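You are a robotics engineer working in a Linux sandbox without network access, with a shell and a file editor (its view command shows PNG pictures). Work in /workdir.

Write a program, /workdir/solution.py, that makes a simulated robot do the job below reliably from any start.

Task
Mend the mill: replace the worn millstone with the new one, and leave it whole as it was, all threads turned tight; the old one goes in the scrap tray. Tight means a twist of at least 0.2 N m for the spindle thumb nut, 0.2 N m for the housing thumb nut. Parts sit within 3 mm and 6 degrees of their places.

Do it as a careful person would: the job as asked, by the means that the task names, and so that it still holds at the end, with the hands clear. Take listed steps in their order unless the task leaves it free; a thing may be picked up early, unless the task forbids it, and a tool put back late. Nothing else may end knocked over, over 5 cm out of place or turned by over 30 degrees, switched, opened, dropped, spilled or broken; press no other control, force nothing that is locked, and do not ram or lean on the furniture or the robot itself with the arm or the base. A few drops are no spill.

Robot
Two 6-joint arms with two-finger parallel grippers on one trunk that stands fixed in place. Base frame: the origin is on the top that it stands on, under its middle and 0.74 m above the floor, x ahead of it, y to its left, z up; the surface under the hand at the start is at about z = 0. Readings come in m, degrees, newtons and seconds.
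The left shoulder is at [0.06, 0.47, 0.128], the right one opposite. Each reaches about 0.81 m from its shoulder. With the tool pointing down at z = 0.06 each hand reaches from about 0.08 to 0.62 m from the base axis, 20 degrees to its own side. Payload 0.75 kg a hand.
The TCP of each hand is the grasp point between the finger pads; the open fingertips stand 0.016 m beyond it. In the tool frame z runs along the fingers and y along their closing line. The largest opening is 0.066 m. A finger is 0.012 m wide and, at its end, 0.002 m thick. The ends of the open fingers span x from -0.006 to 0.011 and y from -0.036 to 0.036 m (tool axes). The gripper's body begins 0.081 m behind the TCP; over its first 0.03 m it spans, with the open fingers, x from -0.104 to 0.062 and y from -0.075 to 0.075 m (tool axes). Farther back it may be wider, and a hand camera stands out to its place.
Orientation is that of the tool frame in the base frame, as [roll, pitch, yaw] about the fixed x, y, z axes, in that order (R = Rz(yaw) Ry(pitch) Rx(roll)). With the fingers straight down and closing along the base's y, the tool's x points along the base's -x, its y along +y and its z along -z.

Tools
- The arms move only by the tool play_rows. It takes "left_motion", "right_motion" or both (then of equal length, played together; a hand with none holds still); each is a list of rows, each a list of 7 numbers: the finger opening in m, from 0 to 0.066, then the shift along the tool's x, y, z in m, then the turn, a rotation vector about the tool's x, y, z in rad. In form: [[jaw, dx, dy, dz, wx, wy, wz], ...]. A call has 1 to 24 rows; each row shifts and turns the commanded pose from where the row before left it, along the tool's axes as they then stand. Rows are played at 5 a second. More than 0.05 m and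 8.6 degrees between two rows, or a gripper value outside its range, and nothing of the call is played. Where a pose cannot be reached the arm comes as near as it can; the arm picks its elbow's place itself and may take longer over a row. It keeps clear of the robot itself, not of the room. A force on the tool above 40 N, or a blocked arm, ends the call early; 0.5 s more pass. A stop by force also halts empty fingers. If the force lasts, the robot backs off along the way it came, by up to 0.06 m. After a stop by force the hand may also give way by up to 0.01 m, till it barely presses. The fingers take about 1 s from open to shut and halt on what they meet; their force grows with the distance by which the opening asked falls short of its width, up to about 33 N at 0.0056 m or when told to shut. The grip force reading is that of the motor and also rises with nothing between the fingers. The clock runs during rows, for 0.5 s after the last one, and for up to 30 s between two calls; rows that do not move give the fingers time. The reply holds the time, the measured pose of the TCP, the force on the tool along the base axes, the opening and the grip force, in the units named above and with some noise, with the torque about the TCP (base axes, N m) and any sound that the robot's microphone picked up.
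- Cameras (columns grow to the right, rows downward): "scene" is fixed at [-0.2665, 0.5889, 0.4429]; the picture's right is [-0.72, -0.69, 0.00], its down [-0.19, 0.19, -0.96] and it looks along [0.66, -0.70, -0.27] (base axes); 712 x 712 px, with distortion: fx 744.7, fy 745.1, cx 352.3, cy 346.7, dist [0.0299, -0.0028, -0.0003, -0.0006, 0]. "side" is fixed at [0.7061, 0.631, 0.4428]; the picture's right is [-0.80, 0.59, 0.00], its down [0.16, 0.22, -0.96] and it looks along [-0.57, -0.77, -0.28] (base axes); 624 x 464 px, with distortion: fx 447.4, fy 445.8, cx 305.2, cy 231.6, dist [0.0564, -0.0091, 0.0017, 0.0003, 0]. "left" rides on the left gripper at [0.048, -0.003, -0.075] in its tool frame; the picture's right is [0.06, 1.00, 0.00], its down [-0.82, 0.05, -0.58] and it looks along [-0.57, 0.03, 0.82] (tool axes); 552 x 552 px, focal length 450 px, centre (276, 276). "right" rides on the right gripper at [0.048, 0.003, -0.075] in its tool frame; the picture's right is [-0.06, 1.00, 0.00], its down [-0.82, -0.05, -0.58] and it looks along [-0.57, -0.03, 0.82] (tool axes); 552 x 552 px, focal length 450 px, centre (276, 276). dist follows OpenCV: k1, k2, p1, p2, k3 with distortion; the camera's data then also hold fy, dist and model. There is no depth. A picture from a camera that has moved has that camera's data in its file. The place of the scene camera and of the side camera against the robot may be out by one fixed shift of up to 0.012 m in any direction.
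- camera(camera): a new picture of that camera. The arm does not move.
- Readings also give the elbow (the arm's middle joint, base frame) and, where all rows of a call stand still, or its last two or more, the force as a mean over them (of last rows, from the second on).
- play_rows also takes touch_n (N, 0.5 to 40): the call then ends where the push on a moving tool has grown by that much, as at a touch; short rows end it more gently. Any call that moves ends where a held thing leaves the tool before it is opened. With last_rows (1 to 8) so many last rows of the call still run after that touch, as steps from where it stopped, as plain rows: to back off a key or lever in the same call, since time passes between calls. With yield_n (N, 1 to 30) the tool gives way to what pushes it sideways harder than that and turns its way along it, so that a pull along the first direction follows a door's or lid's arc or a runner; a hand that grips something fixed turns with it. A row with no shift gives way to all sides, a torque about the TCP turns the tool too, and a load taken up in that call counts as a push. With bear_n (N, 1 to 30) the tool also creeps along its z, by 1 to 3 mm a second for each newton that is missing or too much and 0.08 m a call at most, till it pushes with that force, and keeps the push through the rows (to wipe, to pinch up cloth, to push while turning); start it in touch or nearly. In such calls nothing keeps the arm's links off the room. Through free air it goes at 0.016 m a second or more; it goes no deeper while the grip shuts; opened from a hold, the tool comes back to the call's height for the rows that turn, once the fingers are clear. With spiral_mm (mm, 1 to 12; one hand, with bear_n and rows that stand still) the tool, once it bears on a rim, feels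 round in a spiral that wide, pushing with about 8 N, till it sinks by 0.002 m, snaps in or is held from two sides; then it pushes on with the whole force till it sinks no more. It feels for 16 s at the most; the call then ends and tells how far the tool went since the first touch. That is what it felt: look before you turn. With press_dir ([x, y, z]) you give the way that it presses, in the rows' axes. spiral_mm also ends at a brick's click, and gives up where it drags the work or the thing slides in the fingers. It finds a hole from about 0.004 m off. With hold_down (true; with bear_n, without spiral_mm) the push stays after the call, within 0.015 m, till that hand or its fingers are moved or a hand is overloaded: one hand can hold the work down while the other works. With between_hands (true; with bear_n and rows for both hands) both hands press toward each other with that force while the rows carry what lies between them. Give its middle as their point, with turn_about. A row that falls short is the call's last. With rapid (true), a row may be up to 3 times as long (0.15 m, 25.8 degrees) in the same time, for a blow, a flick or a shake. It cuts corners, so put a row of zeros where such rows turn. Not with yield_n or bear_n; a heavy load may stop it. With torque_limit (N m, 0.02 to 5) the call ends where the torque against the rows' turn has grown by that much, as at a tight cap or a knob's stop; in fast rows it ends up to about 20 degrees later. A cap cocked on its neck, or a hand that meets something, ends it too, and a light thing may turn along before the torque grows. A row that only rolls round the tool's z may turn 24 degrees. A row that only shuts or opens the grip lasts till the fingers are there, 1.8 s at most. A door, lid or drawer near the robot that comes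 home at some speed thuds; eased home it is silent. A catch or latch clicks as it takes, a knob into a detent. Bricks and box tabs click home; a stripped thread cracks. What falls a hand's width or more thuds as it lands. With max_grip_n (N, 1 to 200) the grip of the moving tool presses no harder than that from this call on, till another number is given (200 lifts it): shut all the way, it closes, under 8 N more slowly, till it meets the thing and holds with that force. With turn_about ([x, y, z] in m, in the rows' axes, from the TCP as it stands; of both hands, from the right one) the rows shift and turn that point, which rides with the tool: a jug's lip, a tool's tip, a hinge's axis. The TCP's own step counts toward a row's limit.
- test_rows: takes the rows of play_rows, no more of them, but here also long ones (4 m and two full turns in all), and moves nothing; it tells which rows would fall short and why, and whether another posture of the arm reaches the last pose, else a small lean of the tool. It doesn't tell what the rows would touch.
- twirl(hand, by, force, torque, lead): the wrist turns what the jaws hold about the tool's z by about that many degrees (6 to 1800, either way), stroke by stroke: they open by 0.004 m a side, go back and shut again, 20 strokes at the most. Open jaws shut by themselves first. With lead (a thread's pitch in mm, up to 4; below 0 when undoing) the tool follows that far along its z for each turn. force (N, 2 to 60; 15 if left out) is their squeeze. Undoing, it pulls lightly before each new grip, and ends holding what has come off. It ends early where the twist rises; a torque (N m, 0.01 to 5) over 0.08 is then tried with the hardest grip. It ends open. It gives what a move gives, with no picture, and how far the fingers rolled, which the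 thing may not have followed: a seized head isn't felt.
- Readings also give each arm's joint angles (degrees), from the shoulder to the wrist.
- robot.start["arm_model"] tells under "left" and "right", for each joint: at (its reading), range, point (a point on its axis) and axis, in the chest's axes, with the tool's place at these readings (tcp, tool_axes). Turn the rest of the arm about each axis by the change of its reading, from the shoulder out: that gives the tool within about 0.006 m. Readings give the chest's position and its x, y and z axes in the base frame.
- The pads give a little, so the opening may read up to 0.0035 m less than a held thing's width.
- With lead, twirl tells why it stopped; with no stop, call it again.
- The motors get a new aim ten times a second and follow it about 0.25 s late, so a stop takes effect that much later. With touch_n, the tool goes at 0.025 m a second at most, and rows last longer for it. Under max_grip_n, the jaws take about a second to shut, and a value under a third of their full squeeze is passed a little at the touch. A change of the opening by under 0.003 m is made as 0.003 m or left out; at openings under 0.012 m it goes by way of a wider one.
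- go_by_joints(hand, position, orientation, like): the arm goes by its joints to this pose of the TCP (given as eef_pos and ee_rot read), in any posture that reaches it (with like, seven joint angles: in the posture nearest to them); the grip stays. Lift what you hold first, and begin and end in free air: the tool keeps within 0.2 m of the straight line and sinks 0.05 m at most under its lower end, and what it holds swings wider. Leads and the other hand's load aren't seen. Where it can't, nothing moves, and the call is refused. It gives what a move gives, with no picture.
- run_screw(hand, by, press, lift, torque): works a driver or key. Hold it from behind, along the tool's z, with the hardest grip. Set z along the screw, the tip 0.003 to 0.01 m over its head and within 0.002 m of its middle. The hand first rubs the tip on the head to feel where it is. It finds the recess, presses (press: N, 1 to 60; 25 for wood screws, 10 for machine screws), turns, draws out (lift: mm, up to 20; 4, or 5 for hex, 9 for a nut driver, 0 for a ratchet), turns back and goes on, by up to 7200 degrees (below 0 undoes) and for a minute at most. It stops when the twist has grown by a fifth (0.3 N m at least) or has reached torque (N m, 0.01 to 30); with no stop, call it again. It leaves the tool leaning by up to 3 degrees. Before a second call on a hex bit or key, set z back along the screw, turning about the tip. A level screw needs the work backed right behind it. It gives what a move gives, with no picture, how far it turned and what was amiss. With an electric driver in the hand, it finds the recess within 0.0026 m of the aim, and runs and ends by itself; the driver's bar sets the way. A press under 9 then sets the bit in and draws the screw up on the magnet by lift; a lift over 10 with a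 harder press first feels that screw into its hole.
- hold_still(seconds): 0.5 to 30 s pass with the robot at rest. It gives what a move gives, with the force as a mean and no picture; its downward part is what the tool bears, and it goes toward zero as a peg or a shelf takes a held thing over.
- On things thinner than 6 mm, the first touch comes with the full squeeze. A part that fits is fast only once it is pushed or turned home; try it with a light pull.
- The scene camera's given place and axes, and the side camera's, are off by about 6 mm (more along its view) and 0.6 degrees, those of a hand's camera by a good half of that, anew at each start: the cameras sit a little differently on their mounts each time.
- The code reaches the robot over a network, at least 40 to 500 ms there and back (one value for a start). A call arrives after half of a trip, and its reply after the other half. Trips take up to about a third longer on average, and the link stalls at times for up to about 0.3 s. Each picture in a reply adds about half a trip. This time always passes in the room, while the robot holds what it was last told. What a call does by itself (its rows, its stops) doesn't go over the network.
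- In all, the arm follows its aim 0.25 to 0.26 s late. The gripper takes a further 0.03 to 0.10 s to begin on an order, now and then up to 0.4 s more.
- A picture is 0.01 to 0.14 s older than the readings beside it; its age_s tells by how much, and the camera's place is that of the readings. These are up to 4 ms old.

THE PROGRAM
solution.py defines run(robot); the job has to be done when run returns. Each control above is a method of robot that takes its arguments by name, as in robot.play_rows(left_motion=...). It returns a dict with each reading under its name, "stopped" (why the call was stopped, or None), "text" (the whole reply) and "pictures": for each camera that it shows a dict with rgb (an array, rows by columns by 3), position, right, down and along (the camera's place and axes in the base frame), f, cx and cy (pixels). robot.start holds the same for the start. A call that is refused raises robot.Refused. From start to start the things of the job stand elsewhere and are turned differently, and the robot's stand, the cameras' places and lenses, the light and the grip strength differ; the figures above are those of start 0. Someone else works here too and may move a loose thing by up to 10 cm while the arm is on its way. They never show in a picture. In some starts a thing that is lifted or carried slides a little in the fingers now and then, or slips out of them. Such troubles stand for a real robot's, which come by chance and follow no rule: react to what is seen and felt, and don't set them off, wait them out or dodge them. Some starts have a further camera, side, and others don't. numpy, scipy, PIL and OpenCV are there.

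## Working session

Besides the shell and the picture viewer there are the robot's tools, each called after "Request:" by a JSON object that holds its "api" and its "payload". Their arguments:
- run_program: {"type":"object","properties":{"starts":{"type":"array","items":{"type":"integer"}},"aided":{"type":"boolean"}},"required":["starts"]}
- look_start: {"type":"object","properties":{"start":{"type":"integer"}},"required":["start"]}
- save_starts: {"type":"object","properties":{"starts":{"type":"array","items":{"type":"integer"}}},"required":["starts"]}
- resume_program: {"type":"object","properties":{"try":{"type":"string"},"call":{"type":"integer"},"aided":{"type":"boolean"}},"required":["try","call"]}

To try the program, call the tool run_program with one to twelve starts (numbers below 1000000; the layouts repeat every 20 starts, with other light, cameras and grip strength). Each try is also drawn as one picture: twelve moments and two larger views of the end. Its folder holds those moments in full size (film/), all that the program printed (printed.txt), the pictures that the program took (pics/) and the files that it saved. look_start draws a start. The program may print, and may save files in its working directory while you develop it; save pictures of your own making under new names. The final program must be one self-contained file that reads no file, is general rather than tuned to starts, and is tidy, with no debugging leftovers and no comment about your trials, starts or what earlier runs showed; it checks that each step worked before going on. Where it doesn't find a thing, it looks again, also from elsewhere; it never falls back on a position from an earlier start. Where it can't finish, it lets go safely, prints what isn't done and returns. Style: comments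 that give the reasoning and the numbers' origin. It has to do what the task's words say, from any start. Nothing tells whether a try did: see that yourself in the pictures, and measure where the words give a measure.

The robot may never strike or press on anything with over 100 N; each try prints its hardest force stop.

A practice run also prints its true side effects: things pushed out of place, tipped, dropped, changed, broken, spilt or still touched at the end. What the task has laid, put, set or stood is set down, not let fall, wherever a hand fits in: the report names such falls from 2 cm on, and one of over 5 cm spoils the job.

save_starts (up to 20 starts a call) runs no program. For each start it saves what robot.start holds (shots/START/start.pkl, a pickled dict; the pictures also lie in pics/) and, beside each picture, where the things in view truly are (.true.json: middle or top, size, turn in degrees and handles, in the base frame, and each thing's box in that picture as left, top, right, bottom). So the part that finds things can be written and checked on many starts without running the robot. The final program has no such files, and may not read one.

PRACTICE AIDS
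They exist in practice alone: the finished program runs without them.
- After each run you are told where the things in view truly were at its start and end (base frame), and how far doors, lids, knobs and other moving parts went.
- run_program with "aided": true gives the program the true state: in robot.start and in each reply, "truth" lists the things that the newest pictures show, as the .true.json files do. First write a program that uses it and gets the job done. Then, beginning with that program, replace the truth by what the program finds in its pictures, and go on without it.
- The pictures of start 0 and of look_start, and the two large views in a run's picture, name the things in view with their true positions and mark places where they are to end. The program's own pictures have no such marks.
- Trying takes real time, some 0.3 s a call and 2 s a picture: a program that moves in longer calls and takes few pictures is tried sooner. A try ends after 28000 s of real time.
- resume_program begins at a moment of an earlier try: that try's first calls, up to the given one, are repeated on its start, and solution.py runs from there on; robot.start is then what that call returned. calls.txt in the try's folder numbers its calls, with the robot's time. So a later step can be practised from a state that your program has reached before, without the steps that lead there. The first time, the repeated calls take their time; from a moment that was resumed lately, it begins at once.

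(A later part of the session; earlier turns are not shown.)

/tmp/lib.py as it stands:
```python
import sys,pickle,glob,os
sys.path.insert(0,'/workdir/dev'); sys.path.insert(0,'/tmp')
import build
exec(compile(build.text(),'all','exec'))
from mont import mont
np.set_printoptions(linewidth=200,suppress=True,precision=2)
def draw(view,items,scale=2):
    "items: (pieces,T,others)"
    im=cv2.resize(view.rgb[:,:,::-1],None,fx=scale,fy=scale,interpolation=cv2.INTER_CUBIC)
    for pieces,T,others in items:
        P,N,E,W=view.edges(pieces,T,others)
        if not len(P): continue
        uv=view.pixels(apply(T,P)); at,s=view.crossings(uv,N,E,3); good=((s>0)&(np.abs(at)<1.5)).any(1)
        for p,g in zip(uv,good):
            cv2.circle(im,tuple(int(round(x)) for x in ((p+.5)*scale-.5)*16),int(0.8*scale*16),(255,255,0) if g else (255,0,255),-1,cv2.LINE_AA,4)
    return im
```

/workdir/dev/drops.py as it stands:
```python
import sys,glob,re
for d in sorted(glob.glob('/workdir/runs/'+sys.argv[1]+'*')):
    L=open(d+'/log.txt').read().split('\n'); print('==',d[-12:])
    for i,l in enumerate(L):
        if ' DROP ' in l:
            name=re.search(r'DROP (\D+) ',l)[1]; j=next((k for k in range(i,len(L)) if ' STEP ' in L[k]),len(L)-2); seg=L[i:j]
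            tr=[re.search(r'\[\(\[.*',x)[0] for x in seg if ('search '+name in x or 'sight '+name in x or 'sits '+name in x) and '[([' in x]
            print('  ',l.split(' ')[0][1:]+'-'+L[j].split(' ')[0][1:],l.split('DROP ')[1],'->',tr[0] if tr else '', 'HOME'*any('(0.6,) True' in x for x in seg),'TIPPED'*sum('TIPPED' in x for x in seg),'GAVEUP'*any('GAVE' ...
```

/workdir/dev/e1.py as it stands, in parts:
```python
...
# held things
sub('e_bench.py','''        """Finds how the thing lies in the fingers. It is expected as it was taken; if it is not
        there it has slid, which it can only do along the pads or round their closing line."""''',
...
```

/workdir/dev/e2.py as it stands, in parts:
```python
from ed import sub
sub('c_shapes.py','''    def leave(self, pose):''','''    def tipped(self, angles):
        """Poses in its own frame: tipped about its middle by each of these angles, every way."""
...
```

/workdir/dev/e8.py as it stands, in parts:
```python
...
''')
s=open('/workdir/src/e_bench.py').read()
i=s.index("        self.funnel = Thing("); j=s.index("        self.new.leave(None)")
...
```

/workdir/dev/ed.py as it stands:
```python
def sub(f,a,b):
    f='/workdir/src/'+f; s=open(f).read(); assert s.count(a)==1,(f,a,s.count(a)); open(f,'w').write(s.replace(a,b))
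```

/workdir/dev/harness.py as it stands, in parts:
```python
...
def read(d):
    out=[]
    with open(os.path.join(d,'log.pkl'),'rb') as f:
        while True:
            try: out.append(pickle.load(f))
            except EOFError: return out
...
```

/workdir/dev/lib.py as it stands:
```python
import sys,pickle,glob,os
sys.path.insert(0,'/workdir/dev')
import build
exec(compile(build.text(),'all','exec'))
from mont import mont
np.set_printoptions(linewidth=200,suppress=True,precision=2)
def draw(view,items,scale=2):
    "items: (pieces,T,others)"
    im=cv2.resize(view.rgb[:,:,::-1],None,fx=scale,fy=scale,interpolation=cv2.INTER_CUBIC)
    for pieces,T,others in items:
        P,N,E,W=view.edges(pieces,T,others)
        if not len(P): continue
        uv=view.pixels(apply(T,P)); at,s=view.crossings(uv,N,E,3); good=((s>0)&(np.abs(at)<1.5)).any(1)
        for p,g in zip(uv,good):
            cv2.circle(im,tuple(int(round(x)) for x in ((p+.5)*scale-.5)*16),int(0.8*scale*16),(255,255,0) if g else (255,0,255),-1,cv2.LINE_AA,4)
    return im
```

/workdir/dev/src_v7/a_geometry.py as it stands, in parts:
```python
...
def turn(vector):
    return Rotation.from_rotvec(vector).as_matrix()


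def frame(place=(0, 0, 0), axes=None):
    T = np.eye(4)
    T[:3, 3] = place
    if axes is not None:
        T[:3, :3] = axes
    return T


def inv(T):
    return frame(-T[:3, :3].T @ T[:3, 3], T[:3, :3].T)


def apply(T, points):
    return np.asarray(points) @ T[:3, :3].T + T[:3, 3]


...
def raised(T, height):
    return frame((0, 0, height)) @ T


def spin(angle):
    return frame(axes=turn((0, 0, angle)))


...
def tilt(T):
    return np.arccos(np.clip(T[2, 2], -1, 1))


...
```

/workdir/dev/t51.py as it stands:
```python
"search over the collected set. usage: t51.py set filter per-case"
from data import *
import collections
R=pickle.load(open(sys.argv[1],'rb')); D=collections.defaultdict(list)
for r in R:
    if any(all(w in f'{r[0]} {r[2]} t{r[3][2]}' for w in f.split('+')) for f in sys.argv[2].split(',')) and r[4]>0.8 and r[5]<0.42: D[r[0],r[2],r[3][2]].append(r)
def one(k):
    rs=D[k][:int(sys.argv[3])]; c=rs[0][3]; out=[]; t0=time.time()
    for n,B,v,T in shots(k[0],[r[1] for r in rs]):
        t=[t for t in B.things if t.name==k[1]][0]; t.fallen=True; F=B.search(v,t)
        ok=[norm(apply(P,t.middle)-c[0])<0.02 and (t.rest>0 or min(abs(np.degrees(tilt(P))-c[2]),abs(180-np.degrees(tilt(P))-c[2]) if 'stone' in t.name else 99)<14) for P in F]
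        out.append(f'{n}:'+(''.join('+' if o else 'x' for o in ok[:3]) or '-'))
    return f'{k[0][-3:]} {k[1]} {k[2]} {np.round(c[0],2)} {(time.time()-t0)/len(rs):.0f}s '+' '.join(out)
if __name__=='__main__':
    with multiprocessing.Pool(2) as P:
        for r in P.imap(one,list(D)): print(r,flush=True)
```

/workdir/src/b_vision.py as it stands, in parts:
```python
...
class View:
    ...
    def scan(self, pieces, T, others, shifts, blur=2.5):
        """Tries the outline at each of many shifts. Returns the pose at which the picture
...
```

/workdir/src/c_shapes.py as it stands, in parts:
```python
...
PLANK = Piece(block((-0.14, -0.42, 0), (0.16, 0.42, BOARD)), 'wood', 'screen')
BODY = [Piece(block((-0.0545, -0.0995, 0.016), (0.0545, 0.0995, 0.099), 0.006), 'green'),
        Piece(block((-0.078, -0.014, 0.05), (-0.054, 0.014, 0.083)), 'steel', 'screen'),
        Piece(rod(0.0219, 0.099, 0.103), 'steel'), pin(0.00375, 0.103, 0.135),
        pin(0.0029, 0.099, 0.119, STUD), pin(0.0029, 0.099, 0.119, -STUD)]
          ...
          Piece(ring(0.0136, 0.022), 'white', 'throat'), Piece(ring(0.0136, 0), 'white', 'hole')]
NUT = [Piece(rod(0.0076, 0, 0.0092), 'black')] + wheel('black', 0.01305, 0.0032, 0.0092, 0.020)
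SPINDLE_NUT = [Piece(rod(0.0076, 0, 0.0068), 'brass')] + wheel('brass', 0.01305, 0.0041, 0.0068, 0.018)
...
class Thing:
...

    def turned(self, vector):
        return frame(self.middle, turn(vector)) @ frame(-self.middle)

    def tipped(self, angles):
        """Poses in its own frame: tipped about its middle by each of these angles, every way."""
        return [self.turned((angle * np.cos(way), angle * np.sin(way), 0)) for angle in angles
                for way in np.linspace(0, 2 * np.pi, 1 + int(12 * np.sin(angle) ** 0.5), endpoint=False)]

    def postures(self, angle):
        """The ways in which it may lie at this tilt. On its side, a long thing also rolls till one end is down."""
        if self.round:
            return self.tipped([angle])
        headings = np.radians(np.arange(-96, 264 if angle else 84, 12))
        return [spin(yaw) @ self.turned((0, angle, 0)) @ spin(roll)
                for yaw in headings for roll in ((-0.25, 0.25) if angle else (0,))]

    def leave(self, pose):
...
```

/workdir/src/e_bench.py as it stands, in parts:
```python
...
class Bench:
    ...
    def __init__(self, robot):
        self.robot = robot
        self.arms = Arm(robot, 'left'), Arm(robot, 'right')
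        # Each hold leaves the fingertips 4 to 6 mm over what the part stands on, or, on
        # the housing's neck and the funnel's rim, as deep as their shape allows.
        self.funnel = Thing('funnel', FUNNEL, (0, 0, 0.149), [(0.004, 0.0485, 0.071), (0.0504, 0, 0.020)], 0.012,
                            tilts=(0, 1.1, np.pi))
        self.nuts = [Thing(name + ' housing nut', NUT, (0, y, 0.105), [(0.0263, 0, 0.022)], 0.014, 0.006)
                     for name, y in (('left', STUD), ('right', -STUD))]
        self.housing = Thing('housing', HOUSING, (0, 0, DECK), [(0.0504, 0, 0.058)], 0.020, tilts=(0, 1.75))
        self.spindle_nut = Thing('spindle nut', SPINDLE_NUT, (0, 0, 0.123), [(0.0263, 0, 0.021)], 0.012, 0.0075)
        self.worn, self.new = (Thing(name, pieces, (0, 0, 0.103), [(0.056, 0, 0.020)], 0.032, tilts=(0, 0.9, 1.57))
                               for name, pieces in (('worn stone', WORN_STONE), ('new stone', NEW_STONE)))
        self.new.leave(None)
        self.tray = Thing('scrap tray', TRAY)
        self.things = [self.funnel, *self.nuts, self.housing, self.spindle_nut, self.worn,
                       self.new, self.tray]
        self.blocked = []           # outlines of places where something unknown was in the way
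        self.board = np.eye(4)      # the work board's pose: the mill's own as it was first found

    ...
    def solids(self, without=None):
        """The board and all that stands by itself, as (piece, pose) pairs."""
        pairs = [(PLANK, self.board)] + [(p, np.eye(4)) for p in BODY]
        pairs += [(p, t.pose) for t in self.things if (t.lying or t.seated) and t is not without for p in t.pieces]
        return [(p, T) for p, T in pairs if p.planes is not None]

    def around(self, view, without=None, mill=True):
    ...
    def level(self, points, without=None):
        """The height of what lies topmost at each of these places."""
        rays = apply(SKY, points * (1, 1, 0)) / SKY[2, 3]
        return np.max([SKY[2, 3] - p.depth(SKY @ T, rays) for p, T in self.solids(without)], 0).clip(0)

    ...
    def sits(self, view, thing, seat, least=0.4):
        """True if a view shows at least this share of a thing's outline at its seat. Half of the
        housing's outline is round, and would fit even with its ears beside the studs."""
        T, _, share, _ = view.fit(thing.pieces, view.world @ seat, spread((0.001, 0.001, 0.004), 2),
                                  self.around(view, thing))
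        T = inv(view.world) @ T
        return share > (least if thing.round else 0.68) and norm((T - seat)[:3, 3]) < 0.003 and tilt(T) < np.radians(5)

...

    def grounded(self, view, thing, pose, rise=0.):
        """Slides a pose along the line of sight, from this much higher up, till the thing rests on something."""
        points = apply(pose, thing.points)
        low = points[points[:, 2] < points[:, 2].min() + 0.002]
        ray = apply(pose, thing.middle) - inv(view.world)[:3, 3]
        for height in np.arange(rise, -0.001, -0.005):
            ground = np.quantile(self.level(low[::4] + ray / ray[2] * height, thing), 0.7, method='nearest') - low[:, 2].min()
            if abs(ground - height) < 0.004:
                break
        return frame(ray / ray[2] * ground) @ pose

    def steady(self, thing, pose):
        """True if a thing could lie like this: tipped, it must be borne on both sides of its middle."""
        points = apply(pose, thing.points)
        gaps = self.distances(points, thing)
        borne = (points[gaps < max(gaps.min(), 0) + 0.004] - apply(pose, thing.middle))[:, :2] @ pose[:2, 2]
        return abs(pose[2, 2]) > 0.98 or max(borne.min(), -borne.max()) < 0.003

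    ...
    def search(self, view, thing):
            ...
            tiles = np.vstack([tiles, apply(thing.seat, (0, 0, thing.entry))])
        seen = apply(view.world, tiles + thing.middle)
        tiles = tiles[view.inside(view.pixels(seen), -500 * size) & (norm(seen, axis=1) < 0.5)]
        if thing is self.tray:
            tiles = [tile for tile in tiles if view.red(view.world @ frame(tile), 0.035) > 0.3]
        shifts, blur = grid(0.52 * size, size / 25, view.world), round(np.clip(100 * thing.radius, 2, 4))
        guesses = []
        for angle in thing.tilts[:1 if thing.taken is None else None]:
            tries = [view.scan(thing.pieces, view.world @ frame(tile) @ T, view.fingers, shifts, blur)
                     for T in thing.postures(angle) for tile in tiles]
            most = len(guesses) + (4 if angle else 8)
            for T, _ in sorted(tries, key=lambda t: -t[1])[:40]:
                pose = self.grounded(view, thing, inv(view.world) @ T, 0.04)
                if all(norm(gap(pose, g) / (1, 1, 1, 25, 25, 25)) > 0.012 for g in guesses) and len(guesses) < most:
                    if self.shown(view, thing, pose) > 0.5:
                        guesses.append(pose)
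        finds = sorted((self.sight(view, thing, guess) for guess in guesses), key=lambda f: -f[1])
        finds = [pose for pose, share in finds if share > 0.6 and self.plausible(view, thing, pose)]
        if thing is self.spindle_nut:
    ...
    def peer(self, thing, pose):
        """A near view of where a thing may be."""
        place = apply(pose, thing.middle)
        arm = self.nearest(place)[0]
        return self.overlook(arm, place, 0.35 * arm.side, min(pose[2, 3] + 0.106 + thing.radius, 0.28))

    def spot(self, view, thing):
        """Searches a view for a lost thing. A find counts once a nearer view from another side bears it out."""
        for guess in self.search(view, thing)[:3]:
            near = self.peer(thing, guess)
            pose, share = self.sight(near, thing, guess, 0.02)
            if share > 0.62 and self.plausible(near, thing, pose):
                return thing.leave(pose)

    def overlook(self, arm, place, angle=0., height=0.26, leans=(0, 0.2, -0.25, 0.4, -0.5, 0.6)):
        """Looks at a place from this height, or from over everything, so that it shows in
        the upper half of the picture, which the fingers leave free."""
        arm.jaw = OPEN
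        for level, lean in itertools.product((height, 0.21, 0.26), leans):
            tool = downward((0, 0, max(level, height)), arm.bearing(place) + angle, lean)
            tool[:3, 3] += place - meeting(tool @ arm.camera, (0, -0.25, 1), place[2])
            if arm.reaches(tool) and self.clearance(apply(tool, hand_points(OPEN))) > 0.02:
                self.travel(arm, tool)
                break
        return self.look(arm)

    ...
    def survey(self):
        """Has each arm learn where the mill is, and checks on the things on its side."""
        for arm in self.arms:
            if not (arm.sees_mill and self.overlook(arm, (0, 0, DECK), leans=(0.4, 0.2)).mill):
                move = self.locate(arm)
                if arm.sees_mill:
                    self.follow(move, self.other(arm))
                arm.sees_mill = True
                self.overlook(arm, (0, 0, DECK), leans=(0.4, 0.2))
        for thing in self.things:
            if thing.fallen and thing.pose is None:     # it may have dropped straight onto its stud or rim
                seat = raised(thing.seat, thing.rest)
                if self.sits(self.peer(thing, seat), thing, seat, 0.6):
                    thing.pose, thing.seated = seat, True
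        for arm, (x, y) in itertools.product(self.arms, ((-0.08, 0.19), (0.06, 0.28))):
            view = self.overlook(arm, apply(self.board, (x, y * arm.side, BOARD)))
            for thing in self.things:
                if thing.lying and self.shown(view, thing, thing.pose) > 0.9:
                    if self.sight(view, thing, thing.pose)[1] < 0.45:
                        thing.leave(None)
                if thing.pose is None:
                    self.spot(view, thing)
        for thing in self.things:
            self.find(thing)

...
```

```bash
sleep 100; cat /tmp/bash_jobs.1000/b025e27d6c88/stdout | tail -5; cd /workdir/dev; export OMP_NUM_THREADS=1; python3 t52.py 133:housing:224 135:housing:239 137:housing:261 136:housing:266 138:funnel:41 133:funnel:67
```

```text
138 funnel 23 [ 0.   -0.01  0.19] 16s 38:- 41:- 44:- 48:-
138 funnel 180 [-0.23 -0.02  0.04] 13s 86:+ 94:+
138 housing 25 [-0.02  0.    0.14] 17s 211:- 214:++ 216:++ 218:++ 229:+
138 worn stone 0 [ 0.03 -0.09  0.11] 12s 345:+ 348:+x 351:+x 356:+x
139 funnel 57 [ 0.22 -0.01  0.03] 15s 61:- 88:- 96:+
== 133:housing:224 true [-0.21 -0.04  0.04] tilt 97 yaw -48
  [161. -46.  94.] t0 h-12 sc 0.44 -> [162. -35.  94.] t0 h-17 0.21 True
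  [161. -42.  94.] t0 h-36 sc 0.44 -> [160. -38.  94.] t0 h-34 0.18 True
  [221.  -6.  94.] t0 h72 sc 0.43 -> [220.  -9.  94.] t0 h72 0.00 False
  [169. -34.  94.] t0 h-48 sc 0.38 -> [172. -38.  94.] t0 h-48 0.15 True
  [221.  -6.  94.] t0 h-96 sc 0.40 -> [208. -19.  94.] t0 h-97 0.21 False
  [195.  -9.  94.] t0 h-96 sc 0.21 -> [207. -20.  94.] t0 h-98 0.21 False
  [186. -29.  94.] t0 h-48 sc 0.25 -> [175. -45.  94.] t0 h-47 0.20 True
  [184. -23.  94.] t0 h48 sc 0.33 -> [169. -23.  94.] t0 h46 0.12 True
  [188. -16.  99.] t100 h50 sc 0.54 -> [196. -21.  96.] t102 h49 0.43 False
  [184. -31.  99.] t100 h38 sc 0.63 -> [191. -36. 104.] t93 h38 0.41 False
  [179. -56.  99.] t100 h10 sc 0.52 -> [172. -67.  97.] t100 h14 0.32 False
  [138. -68. 123.] t100 h134 sc 0.43 -> [158. -54. 125.] t100 h135 0.00 False
  BEST [-2.  4. -3.] t99 h122 share 0.53 sc 0.66 steady True plaus True shown 0.75 ear z 0.18 grounded [-2.  2.  1.] t99 h122
== 135:housing:239 true [-0.17 -0.12  0.04] tilt 98 yaw -78
  [127.  44.  94.] t0 h24 sc 0.41 -> [119.  43.  94.] t0 h29 0.27 False
  [127. -16.   9.] t0 h72 sc 0.32 -> [130. -16.   9.] t0 h74 0.17 False
  [131. 104.  94.] t0 h-12 sc 0.43 -> [126. 102.  94.] t0 h-11 0.16 True
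  [156. 174.  93.] t0 h-36 sc 0.42 -> [154. 160.  93.] t0 h-35 0.00 True
  [135.  50.  94.] t0 h60 sc 0.25 -> [144.  63.  94.] t0 h63 0.23 False
  [121.  47.  94.] t0 h-12 sc 0.41 -> [120.  37.  94.] t0 h-12 0.28 False
  [138.  50.  94.] t0 h-36 sc 0.25 -> [129.  32.  94.] t0 h-39 0.26 False
  [144.  78.  94.] t0 h-84 sc 0.28 -> [145.  73.  94.] t0 h-85 0.16 True
  [150.  63.  99.] t100 h50 sc 0.57 -> [157.  56.  97.] t104 h52 0.55 False
  [ 128. -109.   14.] t100 h-122 sc 0.36 -> [127. -90.  16.] t98 h-125 0.17 False
  [119. 105.  99.] t100 h134 sc 0.59 -> [114. 108.  95.] t106 h136 0.34 True
  [147. -73.  14.] t100 h-38 sc 0.61 -> [147. -67.  12.] t103 h-44 0.00 False
  BEST [ 3. -6. -0.] t99 h78 share 0.31 sc 0.57 steady True plaus True shown 1.00 ear z 0.94 grounded [ -4. -27.  45.] t99 h78
== 137:housing:261 true [0.17 0.2  0.05] tilt 110 yaw 138
  [  41. -100.   -3.] t0 h-72 sc 0.38 -> [  47. -105.   -3.] t0 h-70 0.22 True
  [  61. -253.  -17.] t0 h-36 sc 0.43 -> [  64. -248.  -17.] t0 h-36 0.24 True
  [  79. -258.  -17.] t0 h0 sc 0.37 -> [  76. -266.  -17.] t0 h-5 0.24 True
  [109. -42.  -3.] t0 h0 sc 0.35 -> [107. -41.  -3.] t0 h2 0.16 True
  [  91. -269.  -17.] t0 h-12 sc 0.28 -> [  64. -275.  -17.] t0 h-14 0.00 True
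  [  41. -112.   -3.] t0 h-60 sc 0.30 -> [  48. -106.   -3.] t0 h-57 0.22 True
  [164. -66. -17.] t0 h-60 sc 0.36 -> [156. -68. -17.] t0 h-56 0.16 True
  [  53. -244.  -17.] t0 h-48 sc 0.40 -> [  55. -241.  -17.] t0 h-45 0.24 False
  [ 39. -96.   2.] t100 h-98 sc 0.36 -> [ 39. -95.   3.] t100 h-94 0.19 True
  [  39. -108.    2.] t100 h-86 sc 0.37 -> [  51. -106.   -0.] t105 h-85 0.21 True
  [ 35. -96.   2.] t100 h-46 sc 0.39 -> [ 33. -98.   2.] t99 h-41 0.24 True
  [146.  35.   2.] t100 h-22 sc 0.31 -> [134.  27.   3.] t100 h-22 0.00 True
  BEST [ 8. -1.  0.] t109 h-107 share 0.11 sc 0.19 steady True plaus True shown 1.00 ear z 0.82 grounded [ 0. 12. 33.] t109 h-107
== 136:housing:266 true [-0.02 -0.11  0.13] tilt 17 yaw 24
  [  1. -16.   0.] t0 h12 sc 0.44 -> [ 44.  23. -77.] t12 h16 0.74 False
  [-1. -3.  0.] t0 h24 sc 0.60 -> [ 2. -3. -0.] t0 h21 0.23 True
  [-12.  38.   0.] t0 h12 sc 0.41 -> [-5. 23. -0.] t0 h12 0.22 True
  [-5. 21.  0.] t0 h12 sc 0.48 -> [-6. 22. -0.] t0 h12 0.22 True
  [-12.  40.   0.] t0 h-24 sc 0.35 -> [ 1. 36. -0.] t0 h-21 0.18 True
  [-5. 65.  0.] t0 h-12 sc 0.51 -> [ 1. 67.  0.] t0 h-21 0.35 True
  [-21. -32.  24.] t0 h24 sc 0.39 -> [-21. -24.  24.] t0 h27 0.24 False
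  [ 40.  30. -59.] t0 h36 sc 0.26 -> [ 31.  20. -59.] t0 h40 0.15 False
  [-3.  3.  3.] t100 h-2 sc 0.76 -> [-1.  3.  1.] t103 h-0 0.44 True
  [-31. 109.   5.] t100 h106 sc 0.26 -> [-15.  97.   2.] t104 h106 0.18 True
  [-61. 110.   5.] t100 h94 sc 0.31 -> [-78. 103.   8.] t95 h99 0.00 False
  [ -7. -30.   5.] t100 h10 sc 0.16 -> [-6. -4. 10.] t92 h14 0.00 True
  BEST [ 0.  1. -1.] t17 h24 share 0.78 sc 0.85 steady True plaus True shown 0.98 ear z 0.27 grounded [ 37.  41. -62.] t17 h24
== 138:funnel:41 true [ 0.   -0.01  0.19] tilt 23 yaw -2
  [-47. -85.   4.] t0 h0 sc 0.24 -> [-39. -78.   4.] t0 h-0 0.08 False
  [ 142.   28. -143.] t0 h0 sc 0.34 -> [ 141.   25. -143.] t0 h-0 0.00 True
  [ -24. -102.  -52.] t0 h0 sc 0.20 -> [-31. -96. -52.] t0 h0 0.13 False
  [-36. -33. -52.] t0 h0 sc 0.37 -> [-36. -32. -52.] t0 h-0 0.09 True
  [ -8.  -2. -58.] t0 h0 sc 0.23 -> [-15.  -5. -58.] t0 h-0 0.12 False
  [ 142.  -40. -143.] t0 h0 sc 0.34 -> [ 142.  -40. -143.] t0 h0 0.08 True
  [ -11.  316. -143.] t0 h0 sc 0.40 -> [   1.  327. -143.] t0 h-0 0.18 True
  [ 24.   0. -22.] t0 h0 sc 0.19 -> [ 17. -12. -22.] t0 h0 0.15 True
  [-28. -98. -29.] t63 h0 sc 0.31 -> [ -32. -100.  -30.] t65 h0 0.00 True
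  [ 156.  179. -154.] t63 h-0 sc 0.51 -> [ 149.  176. -155.] t63 h-0 0.00 True
  [-12. -31.   7.] t63 h0 sc 0.53 -> [-12. -29.   7.] t63 h-2 0.00 True
  [-73. -92.   7.] t63 h-0 sc 0.15 -> [-87. -81.   6.] t66 h0 0.00 False
  [-14. -64. -58.] t180 h107 sc 0.50 -> [-15. -69. -59.] t180 h73 0.23 True
  [-32.  19. -58.] t180 h107 sc 0.25 -> [-38.   6. -59.] t172 h168 0.19 True
  [129. 150. -58.] t180 h107 sc 0.09 -> [145. 139. -56.] t176 h176 0.00 False
  [-52. -89. -52.] t180 h107 sc 0.19 -> [-55. -88. -52.] t177 h-179 0.14 True
  BEST [ 1.  0. -1.] t24 h-61 share 0.82 sc 0.62 steady True plaus True shown 1.00 ear z 0.10 grounded [ -6. -12.   8.] t24 h-61
== 133:funnel:67 true [-0.17 -0.22  0.03] tilt 57 yaw -37
  [122. 128. 101.] t0 h0 sc 0.52 -> [127. 130. 101.] t0 h-0 0.00 True
  [ 59. 120. 108.] t0 h0 sc 0.24 -> [ 65. 107. 108.] t0 h0 0.32 False
  [  9.   8. 164.] t0 h0 sc 0.24 -> [ 20.   5. 164.] t0 h0 0.17 False
  [252.  82.  17.] t0 h0 sc 0.42 -> [254.  81.  17.] t0 h-0 0.11 True
  [104.  98.  17.] t0 h0 sc 0.39 -> [111.  99.  17.] t0 h0 0.09 True
  [ 96. 274.  17.] t0 h0 sc 0.29 -> [105. 273.  17.] t0 h-0 0.00 True
  [248.  47.  22.] t0 h0 sc 0.34 -> [246.  38.  22.] t0 h0 0.13 True
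  [ 51.  71. 102.] t0 h0 sc 0.31 -> [ 60.  82. 102.] t0 h-0 0.06 False
  [-26. -79.   6.] t63 h-0 sc 0.83 -> [-21. -78.   6.] t63 h1 0.00 True
  [ 64. 141. 105.] t63 h0 sc 0.22 -> [ 73. 137. 104.] t63 h0 0.00 True
  [ 15. 183.  20.] t63 h0 sc 0.31 -> [ 18. 184.  20.] t64 h0 0.00 False
  [ 58. 132. 111.] t63 h0 sc 0.30 -> [ 48. 138. 111.] t63 h-0 0.00 False
  [ 72.  71. 102.] t180 h-62 sc 0.15 -> [ 60.  84. 103.] t179 h-155 0.13 False
  [ 8. 54.  3.] t180 h-62 sc 0.38 -> [ 9. 50.  3.] t178 h146 0.16 True
  [280. 102.  17.] t180 h-62 sc 0.38 -> [277.  98.  17.] t179 h-26 0.00 True
  [ 40. 174.  17.] t180 h-62 sc 0.25 -> [ 45. 163.  18.] t178 h-154 0.00 True
  BEST [-0. -0. -0.] t57 h112 share 0.79 sc 0.52 steady True plaus True shown 1.00 ear z -0.06 grounded [-1. -1.  2.] t57 h112
```

```bash
cd /workdir/dev && python3 drops.py 019 | cut -c1-190; cat mock.py | head -120
```

```text
== 019_start132
   35-96 funnel 58 [ 16.  65. 196.] -> [([0.501, 0.252, 0.045], -66.0, 168)]   GAVEUP troubles 0 searches 22
   156-177 right housing nut 41 [  20. -133.  146.] -> [([0.444, 0.454, 0.024], -49.0, 0), ([0.34, -0.076, 0.024], -108.0, 0)]    troubles 0 searches 3
   189-254 housing 45 [  8.  54. 167.] -> [([0.335, 0.152, 0.13], -67.0, 0)]   GAVEUP troubles 0 searches 22
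== 019_start133
   34-84 funnel 47 [ -0. -62. 193.] -> [([0.147, -0.253, 0.033], -127.0, 57)]  TIPPED  troubles 0 searches 10
   144-182 right housing nut 39 [  24. -130.  130.] -> [([0.444, 0.354, 0.024], -66.0, 0), ([0.426, -0.176, 0.027], -8.0, 90)]  TIPPED  troubles 0 searches 3
   193-253 housing 58 [-20. -57. 174.] -> [([0.102, -0.077, 0.036], -138.0, 97)]   GAVEUP troubles 0 searches 22
   279-354 spindle nut 1 [ -5. -33. 156.] -> [([0.296, -0.085, 0.108], 34.0, 180)]  TIPPEDTIPPED  troubles 0 searches 1
   365-437 worn stone 26 [  9. -35. 151.] -> [([0.319, -0.057, 0.126], -100.0, 52)]   GAVEUP troubles 0 searches 22
== 019_start134
   35-94 funnel 61 [ 21.  68. 189.] -> [([0.509, 0.308, 0.044], -62.0, 170)]   GAVEUP troubles 0 searches 22
   120-185 left housing nut 36 [ 21. 132. 132.] -> [([0.33, 0.181, 0.027], -8.0, 90), ([0.315, -0.011, 0.115], -90.0, 0)]  TIPPEDTIPPED  troubles 0 searches 1
   229-267 housing 15 [ 10.  29. 160.] -> [([0.316, 0.081, 0.153], -82.0, 3)]    troubles 0 searches 1
   293-355 spindle nut 49 [ 10.  58. 152.] -> [([0.329, 0.132, 0.108], 174.0, 180)]  TIPPED  troubles 0 searches 1
   371-441 worn stone 66 [ 25. -81. 146.] -> [([0.338, -0.003, 0.12], -98.0, 25)]    troubles 0 searches 5
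== 019_start135
   35-97 funnel 42 [-10. -65. 192.] -> [([0.289, -0.252, 0.05], 127.0, 180)]   GAVEUP troubles 0 searches 22
   126-164 left housing nut 11 [ 12. 101. 135.] -> [([0.358, 0.282, 0.026], -29.0, 59), ([0.315, -0.111, 0.115], -90.0, 0)]  TIPPED  troubles 0 searches 2
   208-268 housing 42 [-24. -60. 173.] -> [([0.14, -0.151, 0.036], -168.0, 98)]   GAVEUP troubles 0 searches 22
   294-339 spindle nut 55 [  1. -62. 163.] -> [([0.317, -0.094, 0.108], -112.0, 0)]    troubles 0 searches 3
   350-390 worn stone 34 [ 15. -57. 156.] -> [([0.327, -0.084, 0.109], -102.0, 0)]    troubles 0 searches 1
== 019_start136
   34-94 funnel 59 [ -8. -61. 194.] -> [([0.261, -0.35, 0.05], 168.0, 180)]   GAVEUP troubles 0 searches 22
   153-227 right housing nut 42 [  29. -125.  141.] -> [([0.444, 0.355, 0.024], -73.0, 0), ([0.368, -0.191, 0.024], -172.0, 180)]  TIPPEDTIPPEDTIPPEDTIPPED GAVEUP troubles 4 searches 3
   239-303 housing 66 [-34. -84. 170.] -> [([0.3, -0.14, 0.13], -66.0, 17)]   GAVEUP troubles 0 searches 22
== 019_start137
   35-96 funnel 43 [ 22.  72. 189.] -> [([0.451, 0.018, 0.05], 23.0, 180)]   GAVEUP troubles 0 searches 22
   122-204 left housing nut 0 [ -1.  78. 138.] -> [([0.315, 0.141, 0.121], -110.0, 0), ([0.315, -0.011, 0.115], -90.0, 0)] HOME   troubles 1 searches 0
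   248-311 housing 45 [ 59.  33. 156.] -> [([0.484, 0.261, 0.048], 48.0, 110)]   GAVEUP troubles 0 searches 22
   337-357 spindle nut 0 [  1.  -1. 152.] ->     troubles 0 searches 1
   368-460 worn stone 20 [ -2. -32. 151.] -> [([0.282, 0.022, 0.127], -11.0, 90)]   GAVEUP troubles 0 searches 22
== 019_start138
   35-96 funnel 12 [  9.  38. 191.] -> [([0.317, 0.057, 0.193], -92.0, 23)]   GAVEUP troubles 0 searches 22
   156-196 right housing nut 82 [  34. -155.  136.] -> [([0.444, 0.454, 0.024], -57.0, 0), ([0.445, -0.006, 0.027], -128.0, 90)]  TIPPED  troubles 0 searches 3
   208-264 housing 26 [  5.  31. 165.] -> [([0.293, 0.065, 0.144], -91.0, 25)]    troubles 1 searches 1
   290-329 spindle nut 42 [  5.  58. 153.] -> [([0.322, 0.113, 0.108], -91.0, 0)]    troubles 0 searches 1
   341-381 worn stone 69 [ 28. -91. 163.] -> [([0.347, -0.026, 0.109], -102.0, 0)]    troubles 0 searches 1
== 019_start139
   35-102 funnel 56 [ 15.  65. 191.] -> [([0.532, 0.054, 0.034], -122.0, 57)]   GAVEUP troubles 0 searches 22
   163-184 right housing nut 83 [  41. -149.  137.] -> [([0.445, 0.455, 0.024], -53.0, 0), ([0.351, -0.091, 0.024], -121.0, 0)]    troubles 0 searches 3
   223-286 housing 60 [ 17.  76. 165.] -> [([0.336, 0.157, 0.13], -63.0, 0)]   GAVEUP troubles 0 searches 22
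"Ideal kinematics, crude contacts and all-knowing eyes: catches bugs in planning and flow. usage: mock.py starts (>=20: slips, >=40: toppling, >=60: moves)"
from lib import *
import json,time
FRICTION[:]=0; SOFTNESS[:]=0
class World:
    Refused=RuntimeError
    def __init__(s,n,seed=None):
        s.start=pickle.load(open(f'/workdir/shots/{n}/start.pkl','rb')); th={}
        for f in glob.glob(f'/workdir/shots/{n}/pics/*.true.json'):
            d=json.load(open(f))
            for t in (d if isinstance(d,list) else d.get('things',[])): th[t['name']]=t
        tray=[v for k,v in th.items() if 'tray' in k][0]['centre']; s.M=frame((0.315,tray[1]+0.23,0))
        s.T=Bench(s); T=s.T; T.board=np.eye(4); T.new.leave(inv(s.M)@frame((*th['new millstone']['centre'][:2],BOARD))); T.tray.leave(frame((0.07,-0.23,BOARD)))
        for a in T.arms: a.base=inv(s.M); a.cmd=a.read; a.thing=None
        s.turns={t.name:6. for t in T.things if t.rest}; s.calls=0; s.t=0; s.worst=1; s.rng=np.random.default_rng(seed); s.slip=0; s.topple=False; s.move=0; s.slips=0
    def camera(s,camera): s.calls+=1
    def rest(s,t,U):
        p=apply(U,t.points); return raised(U,(s.T.level(p[::3],t)-p[::3,2]).max())
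    def free(s,t,U):
        p=apply(U,t.points); return s.T.level(p[::3],t).max()<0.021 and abs(U[0,3])<0.21
    def play_rows(s,torque_limit=None,touch_n=None,bear_n=None,spiral_mm=None,press_dir=None,**k):
        (key,rows),=k.items(); a=s.T.arms[key[0]=='r']; s.calls+=1; s.t+=0.7+0.2*len(rows); stopped=None; M=0; assert len(rows)<=24
        for r in rows:
            assert norm(r[1:4])<=0.05 and (norm(r[4:])<=0.15 or (norm(r[1:6])==0 and abs(r[6])<=0.4189)),r
            a.cmd=a.cmd@nudge(np.array(r[1:])); q=a.chain.inverse(a.cmd,a.q); a.q=q
            assert np.abs(gap(a.chain.forward(q)[0],a.cmd)).max()<1e-3 and (q>a.chain.bounds[0]-0.031).all() and (q<a.chain.bounds[1]+0.031).all(),('reach',np.degrees(q),a.pose[:3,3])
            t=a.thing; P=a.pose
            if t and r[0]>t.width:
                U=a.last@t.pose; a.thing=None; t.leave(U)
                if t.seat is not None and norm((t.pose-t.seat)[:3,3])<0.01 : t.seated=True; t.pose=t.seat
                elif tilt(U)<0.5: t.pose=s.rest(t,upright(U))
                else:
                    ax=np.cross((0,0,1),U[:3,2]); ax/=norm(ax); want=min((1.,1.57,np.pi),key=lambda x:abs(x-tilt(U)))
                    t.pose=s.rest(t,frame(U[:3,3],turn(ax*(want-tilt(U)))@U[:3,:3]))
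                t=None
            if not t:
                a.opening=r[0]
                for u in s.T.things[:-1]:
                    if u.holder is None and r[0]<u.width:
                        c=apply(inv(P)@u.pose,(0,0,u.up-0.008))-(0,0,0.008)
                        if abs(norm(c[:2])-u.aside)<0.008 and abs(c[2])<0.011:
                            z=raised(u.pose,u.rest*(1-s.turns[u.name]/6)) if u.rest and u.seated else u.pose
                            a.thing=t=u; a.opening=u.width-0.001; u.pose=inv(P)@z; u.holder=a; u.seated=False; a.lifted=False
            if t:
                U=P@t.pose; p=U[:3,3]; on=norm(p[:2]-t.seat[:2,3])<0.003; low=t.seat[2,3]+t.rest if on else s.rest(t,U)[2,3]; dz=max(0,low-p[2])
                if t.rest and on and (s.turns[t.name]>0 or p[2]<low+0.001):
                    s.turns[t.name]=max(0,s.turns[t.name]+r[6]/2/np.pi); M=max(0,s.turns[t.name]-6)*20
                    if s.turns[t.name]>0: dz=t.seat[2,3]+t.rest*(1-s.turns[t.name]/6)-p[2]; dz=0 if abs(r[6])>0.01 else dz
                    if abs(r[6])>0.01: t.pose=inv(P)@raised(t.seat,t.rest*(1-s.turns[t.name]/6)); dz=0
                    if torque_limit and M>torque_limit: stopped='torque'; s.turns[t.name]=6
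                assert dz<0.012,('rammed',t.name,p)
                a.q=a.chain.inverse(raised(a.cmd,dz),q)
            a.last=a.pose
            pts=apply(a.pose,hand_points(a.opening)); c=s.T.clearance(pts,t or (s.T.funnel if abs(norm(apply(inv(s.T.funnel.place),a.pose[:3,3])[:2])-0.0485)<0.006 else None))
            if c<-0.002 and c<s.worst-0.004: s.worst=c; print('   close',round(c*1e3,1),a.hand,a.pose[:3,3],t and t.name)
            if t and not on and p[2]>low+0.03 and s.rng.random()<s.slip:
                x=p[:2]+s.rng.normal(0,0.04,2); tl=s.rng.choice([0,1.,1.57,np.pi] if t.rest else [0,0.2,0.45]) if s.topple else 0
                U=s.rest(t,frame((*x,0))@spin(s.rng.uniform(-3,3))@frame(axes=turn((tl,0,0))))
                if s.free(t,U): s.slips+=1; s.slip*=s.slips<3; t.leave(U); a.thing=None; a.opening=0; stopped='the held thing left the tool'; LOG.append(f'<slip {t.name} {x} {tl:.1f}>')
            if stopped: break
        F=a.chain.forward(a.q)[0]; h=a.hand; j=np.zeros(7); j[JOINTS]=np.degrees(a.q)
        if stopped: a.cmd=F
        return {h+'_eef_pos':F[:3,3],h+'_ee_rot':Rotation.from_matrix(F[:3,:3]).as_euler('xyz',degrees=True),h+'_joint angles':j,h+'_opening':a.opening,h+'_moment':np.array([0,0,M]),'stopped':stopped,'text':''}
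def true(B,t): return B.robot.T.things[B.things.index(t)]
class V(View):
    def __init__(s): s.f=450; s.centre=np.array([276,276]); s.size=np.array([552,552])
    def red(s,*a): return 1
    brassy=None
    def sample(s,*a): return np.ones(3)
def picture(B,arm):
    B.robot.camera(arm.hand); v=V(); v.fingers=[(p,inv(arm.camera)) for p in fingers(arm.opening)]; v.world=inv(arm.pose@arm.camera); return v
def search_mill(B,a,v):
    m=inv(B.robot.M)@inv(a.stand); a.base=inv(B.robot.M); return m
def sight(B,v,t,g,reach=0.012): u=true(B,t); return (u.pose.copy(),0.9) if norm(apply(u.place,t.middle)-apply(g,t.middle))<reach and B.shown(v,t,u.pose)>0.2 else (g,0)
def search(B,v,t):
    u=true(B,t); return [u.pose.copy()] if B.shown(v,t,u.pose)>0.8 else []
def sight_held(B,a,v): a.held.pose=true(B,a.held).pose; return 0.9
Bench.picture=picture; Bench.search_mill=search_mill; Bench.sight_mill=lambda *a:True; Bench.sight=sight; Bench.search=search; Bench.sight_held=sight_held; Bench.sits=lambda B,v,t,*a: true(B,t).seated
_fp=Job.free_place; _cg=Job.choose_grip; LOG=[]
def fp(B,a): g=_fp(B,a); LOG.append(f'{a.held.name[:9]}@{g[0,3]:.2f},{g[1,3]:.2f}'+('' if a.held.round else f'/{np.degrees(heading(g)):.0f}')+(f'~{np.degrees(tilt(g)):.0f}' if tilt(g)>0.05 else '')); return g
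def cg(B,t,g=None):
    r=_cg(B,t,g)
    if r is None: LOG.append(f'[{t.name} none {g is not None}]'); return r
    tool=t.pose@r[1]; off=np.degrees(wrap(facing(tool)-(r[0].bearing(t.pose[:3,3]) if t.round else heading(t.pose)))); lean=180-np.degrees(tilt(tool))
    if lean>1 or abs(off)>1: LOG.append(f'[{t.name} {r[0].hand[0]} {off:.0f} {lean:.0f}]')
    return r
Job.free_place=fp; Job.choose_grip=cg
_pick=Job.pick
def pick(B,t,*a):
    s=B.robot; u=true(B,t)
    if u.lying and s.rng.random()<s.move:
        w=s.rng.uniform(0,6.3); U=s.rest(u,frame(s.rng.uniform(0.04,0.1)*np.array([np.cos(w),np.sin(w),0]))@u.pose@spin(s.rng.uniform(-0.6,0.6)))
        if s.free(u,U): u.pose=U; LOG.append(f'<moved {u.name} {U[:2,3]}>')
    return _pick(B,t,*a)
Job.pick=pick
def one(n):
    import io,contextlib,traceback
    out=io.StringIO()
    with contextlib.redirect_stdout(out):
        W=World(n%20,n); t0=time.time(); LOG.clear(); W.slip=0.025*(n>=20); W.topple=n>=40; W.move=0.25*(n>=60)
        try: run(W)
        except Exception: print(traceback.format_exc()[-700:])
        print(n,W.calls,round(W.t),round(time.time()-t0),[t.name for t in W.T.things if not t.seated],[round(float(v),2) for v in W.turns.values()],*LOG)
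    r=out.getvalue(); ok='mended' in r and 'close' not in r
    return f'{n} ok {W.calls} '+' '.join(x for x in LOG if x[0]=='<') if ok else '\n'.join(l[:600] for l in dict.fromkeys(r.replace(' ^','').replace('^','').split('\n')) if l.strip() and 'slipped' not in l and 'not where' not in l and 'Not done' not in l and 'File' not in l and 'assert' not in l)
if __name__=='__main__':
    with multiprocessing.Pool(2) as P:
        for r in P.imap(one,[int(x) for x in sys.argv[1:]]): print(r,flush=True)
```

```bash
cd /workdir/dev && python3 - <<'E'
from ed import sub
sub('c_shapes.py','''    def turned(self, vector):
        return frame(self.middle, turn(vector)) @ frame(-self.middle)

    def tipped(self, angles):
        """Poses in its own frame: tipped about its middle by each of these angles, every way."""
        return [self.turned((angle * np.cos(way), angle * np.sin(way), 0)) for angle in angles
                for way in np.linspace(0, 2 * np.pi, 1 + int(12 * np.sin(angle) ** 0.5), endpoint=False)]

    def postures(self, angle):
        """The ways in which it may lie at this tilt. On its side, a long thing also rolls till one end is down."""
        if self.round:
            return self.tipped([angle])
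        headings = np.radians(np.arange(-96, 264 if angle else 84, 12))
        return [spin(yaw) @ self.turned((0, angle, 0)) @ spin(roll)
                for yaw in headings for roll in ((-0.25, 0.25) if angle else (0,))]
''','''    def tipped(self, angles):
        """Poses in its own frame: tipped about its middle by each of these angles, every way."""
        count = max(12, 400 * self.radius) if self.round else 12
        return [frame(self.middle, turn((angle * np.cos(way), angle * np.sin(way), 0))) @ frame(-self.middle)
                for angle in angles
                for way in np.linspace(0, 2 * np.pi, 1 + int(count * np.sin(angle) ** 0.5), endpoint=False)]
''')
sub('e_bench.py','''            tries = [view.scan(thing.pieces, view.world @ frame(tile) @ T, view.fingers, shifts, blur)
                     for T in thing.postures(angle) for tile in tiles]
''','''            turns = thing.tipped([angle]) if thing.round else map(spin, np.radians(np.arange(-96, 84, 12)))
            tries = [view.scan(thing.pieces, view.world @ frame(tile) @ T, view.fingers, shifts, blur)
                     for T in turns for tile in tiles]
''')
sub('e_bench.py',"tilts=(0, 1.1, np.pi))","tilts=(0, 0.4, 1, np.pi))")
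sub('e_bench.py',", 0.020, tilts=(0, 1.75))",", 0.020)")
s=open('/workdir/src/e_bench.py').read()
i=s.index('    def grounded'); j=s.index('    def steady')
s=s[:i]+'''    def grounded(self, view, thing, pose, rise=0.016):
        """Slides a pose along the line of sight, from this much higher up, till the thing rests on something.
        If it meets nothing nearby it is left as it is, since it may jut over an edge."""
        points = apply(pose, thing.points)
        bottom = points[:, 2].min()
        low = points[points[:, 2] < bottom + 0.002][::4]
        ray = apply(pose, thing.middle) - inv(view.world)[:3, 3]
        heights = np.arange(rise, -0.02, -0.004)
        levels = self.level(np.vstack([low + ray / ray[2] * height for height in heights]), thing)
        grounds = np.sort(levels.reshape(len(heights), -1))[:, int(0.7 * len(low))] - bottom
        return frame(ray / ray[2] * grounds[np.abs(grounds - heights) < 0.003][:1].sum()) @ pose

'''+s[j:]
open('/workdir/src/e_bench.py','w').write(s)
E
export OMP_NUM_THREADS=1; time timeout 570 python3 t51.py set19.pkl "funnel+t57,funnel+t23,132+funnel,132+ housing t,134+ housing t,136+ housing t,138+ housing t,worn" 4
```

```text
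132 funnel 168 [0.19 0.19 0.04] 23s 48:+ 62:+ 66:+ 68:+
132 housing 0 [0.02 0.09 0.13] 9s 194:+ 204:+ 214:+ 220:+
133 funnel 57 [-0.17 -0.22  0.03] 24s 67:-
133 worn stone 52 [ 0.   -0.02  0.13] 14s 369:xxx 372:x 374:- 377:x+x
134 housing 3 [0.   0.02 0.15] 8s 232:+ 235:+ 238:+ 240:+
134 worn stone 25 [ 0.02 -0.07  0.12] 13s 375:++ 378:++x 381:+ 394:++x
135 worn stone 0 [ 0.01 -0.05  0.11] 13s 354:+xx 357:+x 359:+x 365:+xx
136 housing 17 [-0.02 -0.11  0.13] 10s 260:++ 264:++ 266:+ 270:++
137 worn stone 90 [-0.03 -0.04  0.13] 13s 372:++ 375:++x 378:++x 385:++x
138 funnel 23 [ 0.   -0.01  0.19] 26s 38:+ 41:- 44:+x 48:+
138 housing 25 [-0.02  0.    0.14] 9s 211:- 214:+++ 216:+++ 218:+++
138 worn stone 0 [ 0.03 -0.09  0.11] 12s 345:+x 348:+ 351:+ 356:+x
139 funnel 57 [ 0.22 -0.01  0.03] 22s 61:- 88:- 96:+
real	6m10.486s
user	11m14.892s
sys	0m0.806s
```

```bash
cd /workdir/dev && python3 - <<'E'
from ed import sub
sub('e_bench.py','''        """The board and all that stands by itself, as (piece, pose) pairs."""
        pairs = [(PLANK, self.board)] + [(p, np.eye(4)) for p in BODY]
        pairs += [(p, t.pose) for t in self.things if (t.lying or t.seated) and t is not without for p in t.pieces]
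        return [(p, T) for p, T in pairs if p.planes is not None]
''','''        """The board and all that stands by itself, as (piece, pose) pairs. What has fallen
        and is not yet found may be perched over its seat, so it counts as being there."""
        pairs = [(PLANK, self.board)] + [(p, np.eye(4)) for p in BODY]
        pairs += [(p, raised(t.seat, t.entry) if t.pose is None else t.pose) for t in self.things
                  if (t.lying or t.seated or t.fallen) and t is not without for p in t.pieces]
        return [(p, T) for p, T in pairs if p.planes is not None]
''')
sub('e_bench.py',"itertools.product((height, 0.21, 0.26), leans)","itertools.product((height, 0.21, 0.26, 0.3), leans)")
sub('e_bench.py','''                if self.sits(self.peer(thing, seat), thing, seat, 0.6):
                    thing.pose, thing.seated = seat, True
''','''                view = self.peer(thing, seat)
                if self.sits(view, thing, seat, 0.6):
                    thing.pose, thing.seated = seat, True
                else:
                    self.spot(view, thing)
''')
E
grep -n "right housing nut" ../runs/019_start136/log.txt | sed -n 1,60p | cut -c1-220; grep -n "Trouble" ../runs/019_start136/log.txt | cut -c1-200
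```

```text
166:[126 597s r1538] STEP 3 upright_again ['right housing nut']
194:[153 678s r1687] DROP right housing nut 42 [  29. -125.  141.]
195:[154 679s r1688] PRINT Trouble: the right housing nut slipped out of the fingers.
204:[162 697s r1707] sits right housing nut (0.6,) False 0.09 [ 0.  -0.1 -0.1  0.1  0.1  0. ] [([0.444, 0.355, 0.024], -73.0, 0), ([0.368, -0.191, 0.024], -172.0, 180)]
208:[165 704s r1720] search right housing nut [([0.444, 0.355, 0.024], -73.0, 0), ([0.368, -0.191, 0.024], -172.0, 180)]
212:[167 712s r1733] search right housing nut [122. 385.  25.   0.   0.] [([0.444, 0.355, 0.024], -73.0, 0), ([0.368, -0.191, 0.024], -172.0, 180)]
215:[169 720s r1741] sight right housing nut [125.2 389.8  19.5] 0.0 tilt 0 share 0.88 [([0.444, 0.355, 0.024], -73.0, 0), ([0.368, -0.191, 0.024], -172.0, 180)]
219:[172 726s r1753] search right housing nut [  53. -156.   33.   53.  177.] [([0.444, 0.355, 0.024], -73.0, 0), ([0.368, -0.191, 0.024], -172.0, 180)]
222:[174 735s r1760] sight right housing nut [  52.1 -156.1   34.4] 57.6 tilt 178 share 0.86 [([0.444, 0.355, 0.024], -73.0, 0), ([0.368, -0.191, 0.024], -172.0, 180)]
226:[176 738s r1763] TIPPED right housing nut
227:[176 738s r1764] choose right housing nut False None
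228:[176 738s r1765] choose right housing nut False None
229:[176 738s r1765] DRAW right housing nut False [  57. -206.  138.]
230:[176 738s r1765] PRINT Trouble: no hand can get at the right housing nut.
248:[192 772s r1800] TIPPED right housing nut
249:[192 772s r1801] choose right housing nut False None
250:[192 772s r1802] choose right housing nut False None
251:[192 772s r1803] DRAW right housing nut False [  57. -206.  138.]
252:[192 772s r1803] PRINT Trouble: no hand can get at the right housing nut.
270:[208 807s r1839] TIPPED right housing nut
271:[208 807s r1840] choose right housing nut False None
272:[208 807s r1841] choose right housing nut False None
273:[208 807s r1841] DRAW right housing nut False [  57. -206.  138.]
274:[208 807s r1841] PRINT Trouble: no hand can get at the right housing nut.
292:[224 841s r1876] TIPPED right housing nut
293:[224 841s r1877] choose right housing nut False None
294:[224 841s r1879] choose right housing nut False None
295:[224 841s r1880] DRAW right housing nut False [  57. -206.  138.]
296:[224 841s r1880] PRINT Trouble: no hand can get at the right housing nut.
297:[224 841s r1880] PRINT GAVE UP ['right housing nut']
46:[35 79s r123] PRINT Trouble: the funnel slipped out of the fingers.
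195:[154 679s r1688] PRINT Trouble: the right housing nut slipped out of the fingers.
230:[176 738s r1765] PRINT Trouble: no hand can get at the right housing nut.
252:[192 772s r1803] PRINT Trouble: no hand can get at the right housing nut.
274:[208 807s r1841] PRINT Trouble: no hand can get at the right housing nut.
296:[224 841s r1880] PRINT Trouble: no hand can get at the right housing nut.
315:[240 880s r1935] PRINT Trouble: the housing slipped out of the fingers.
```

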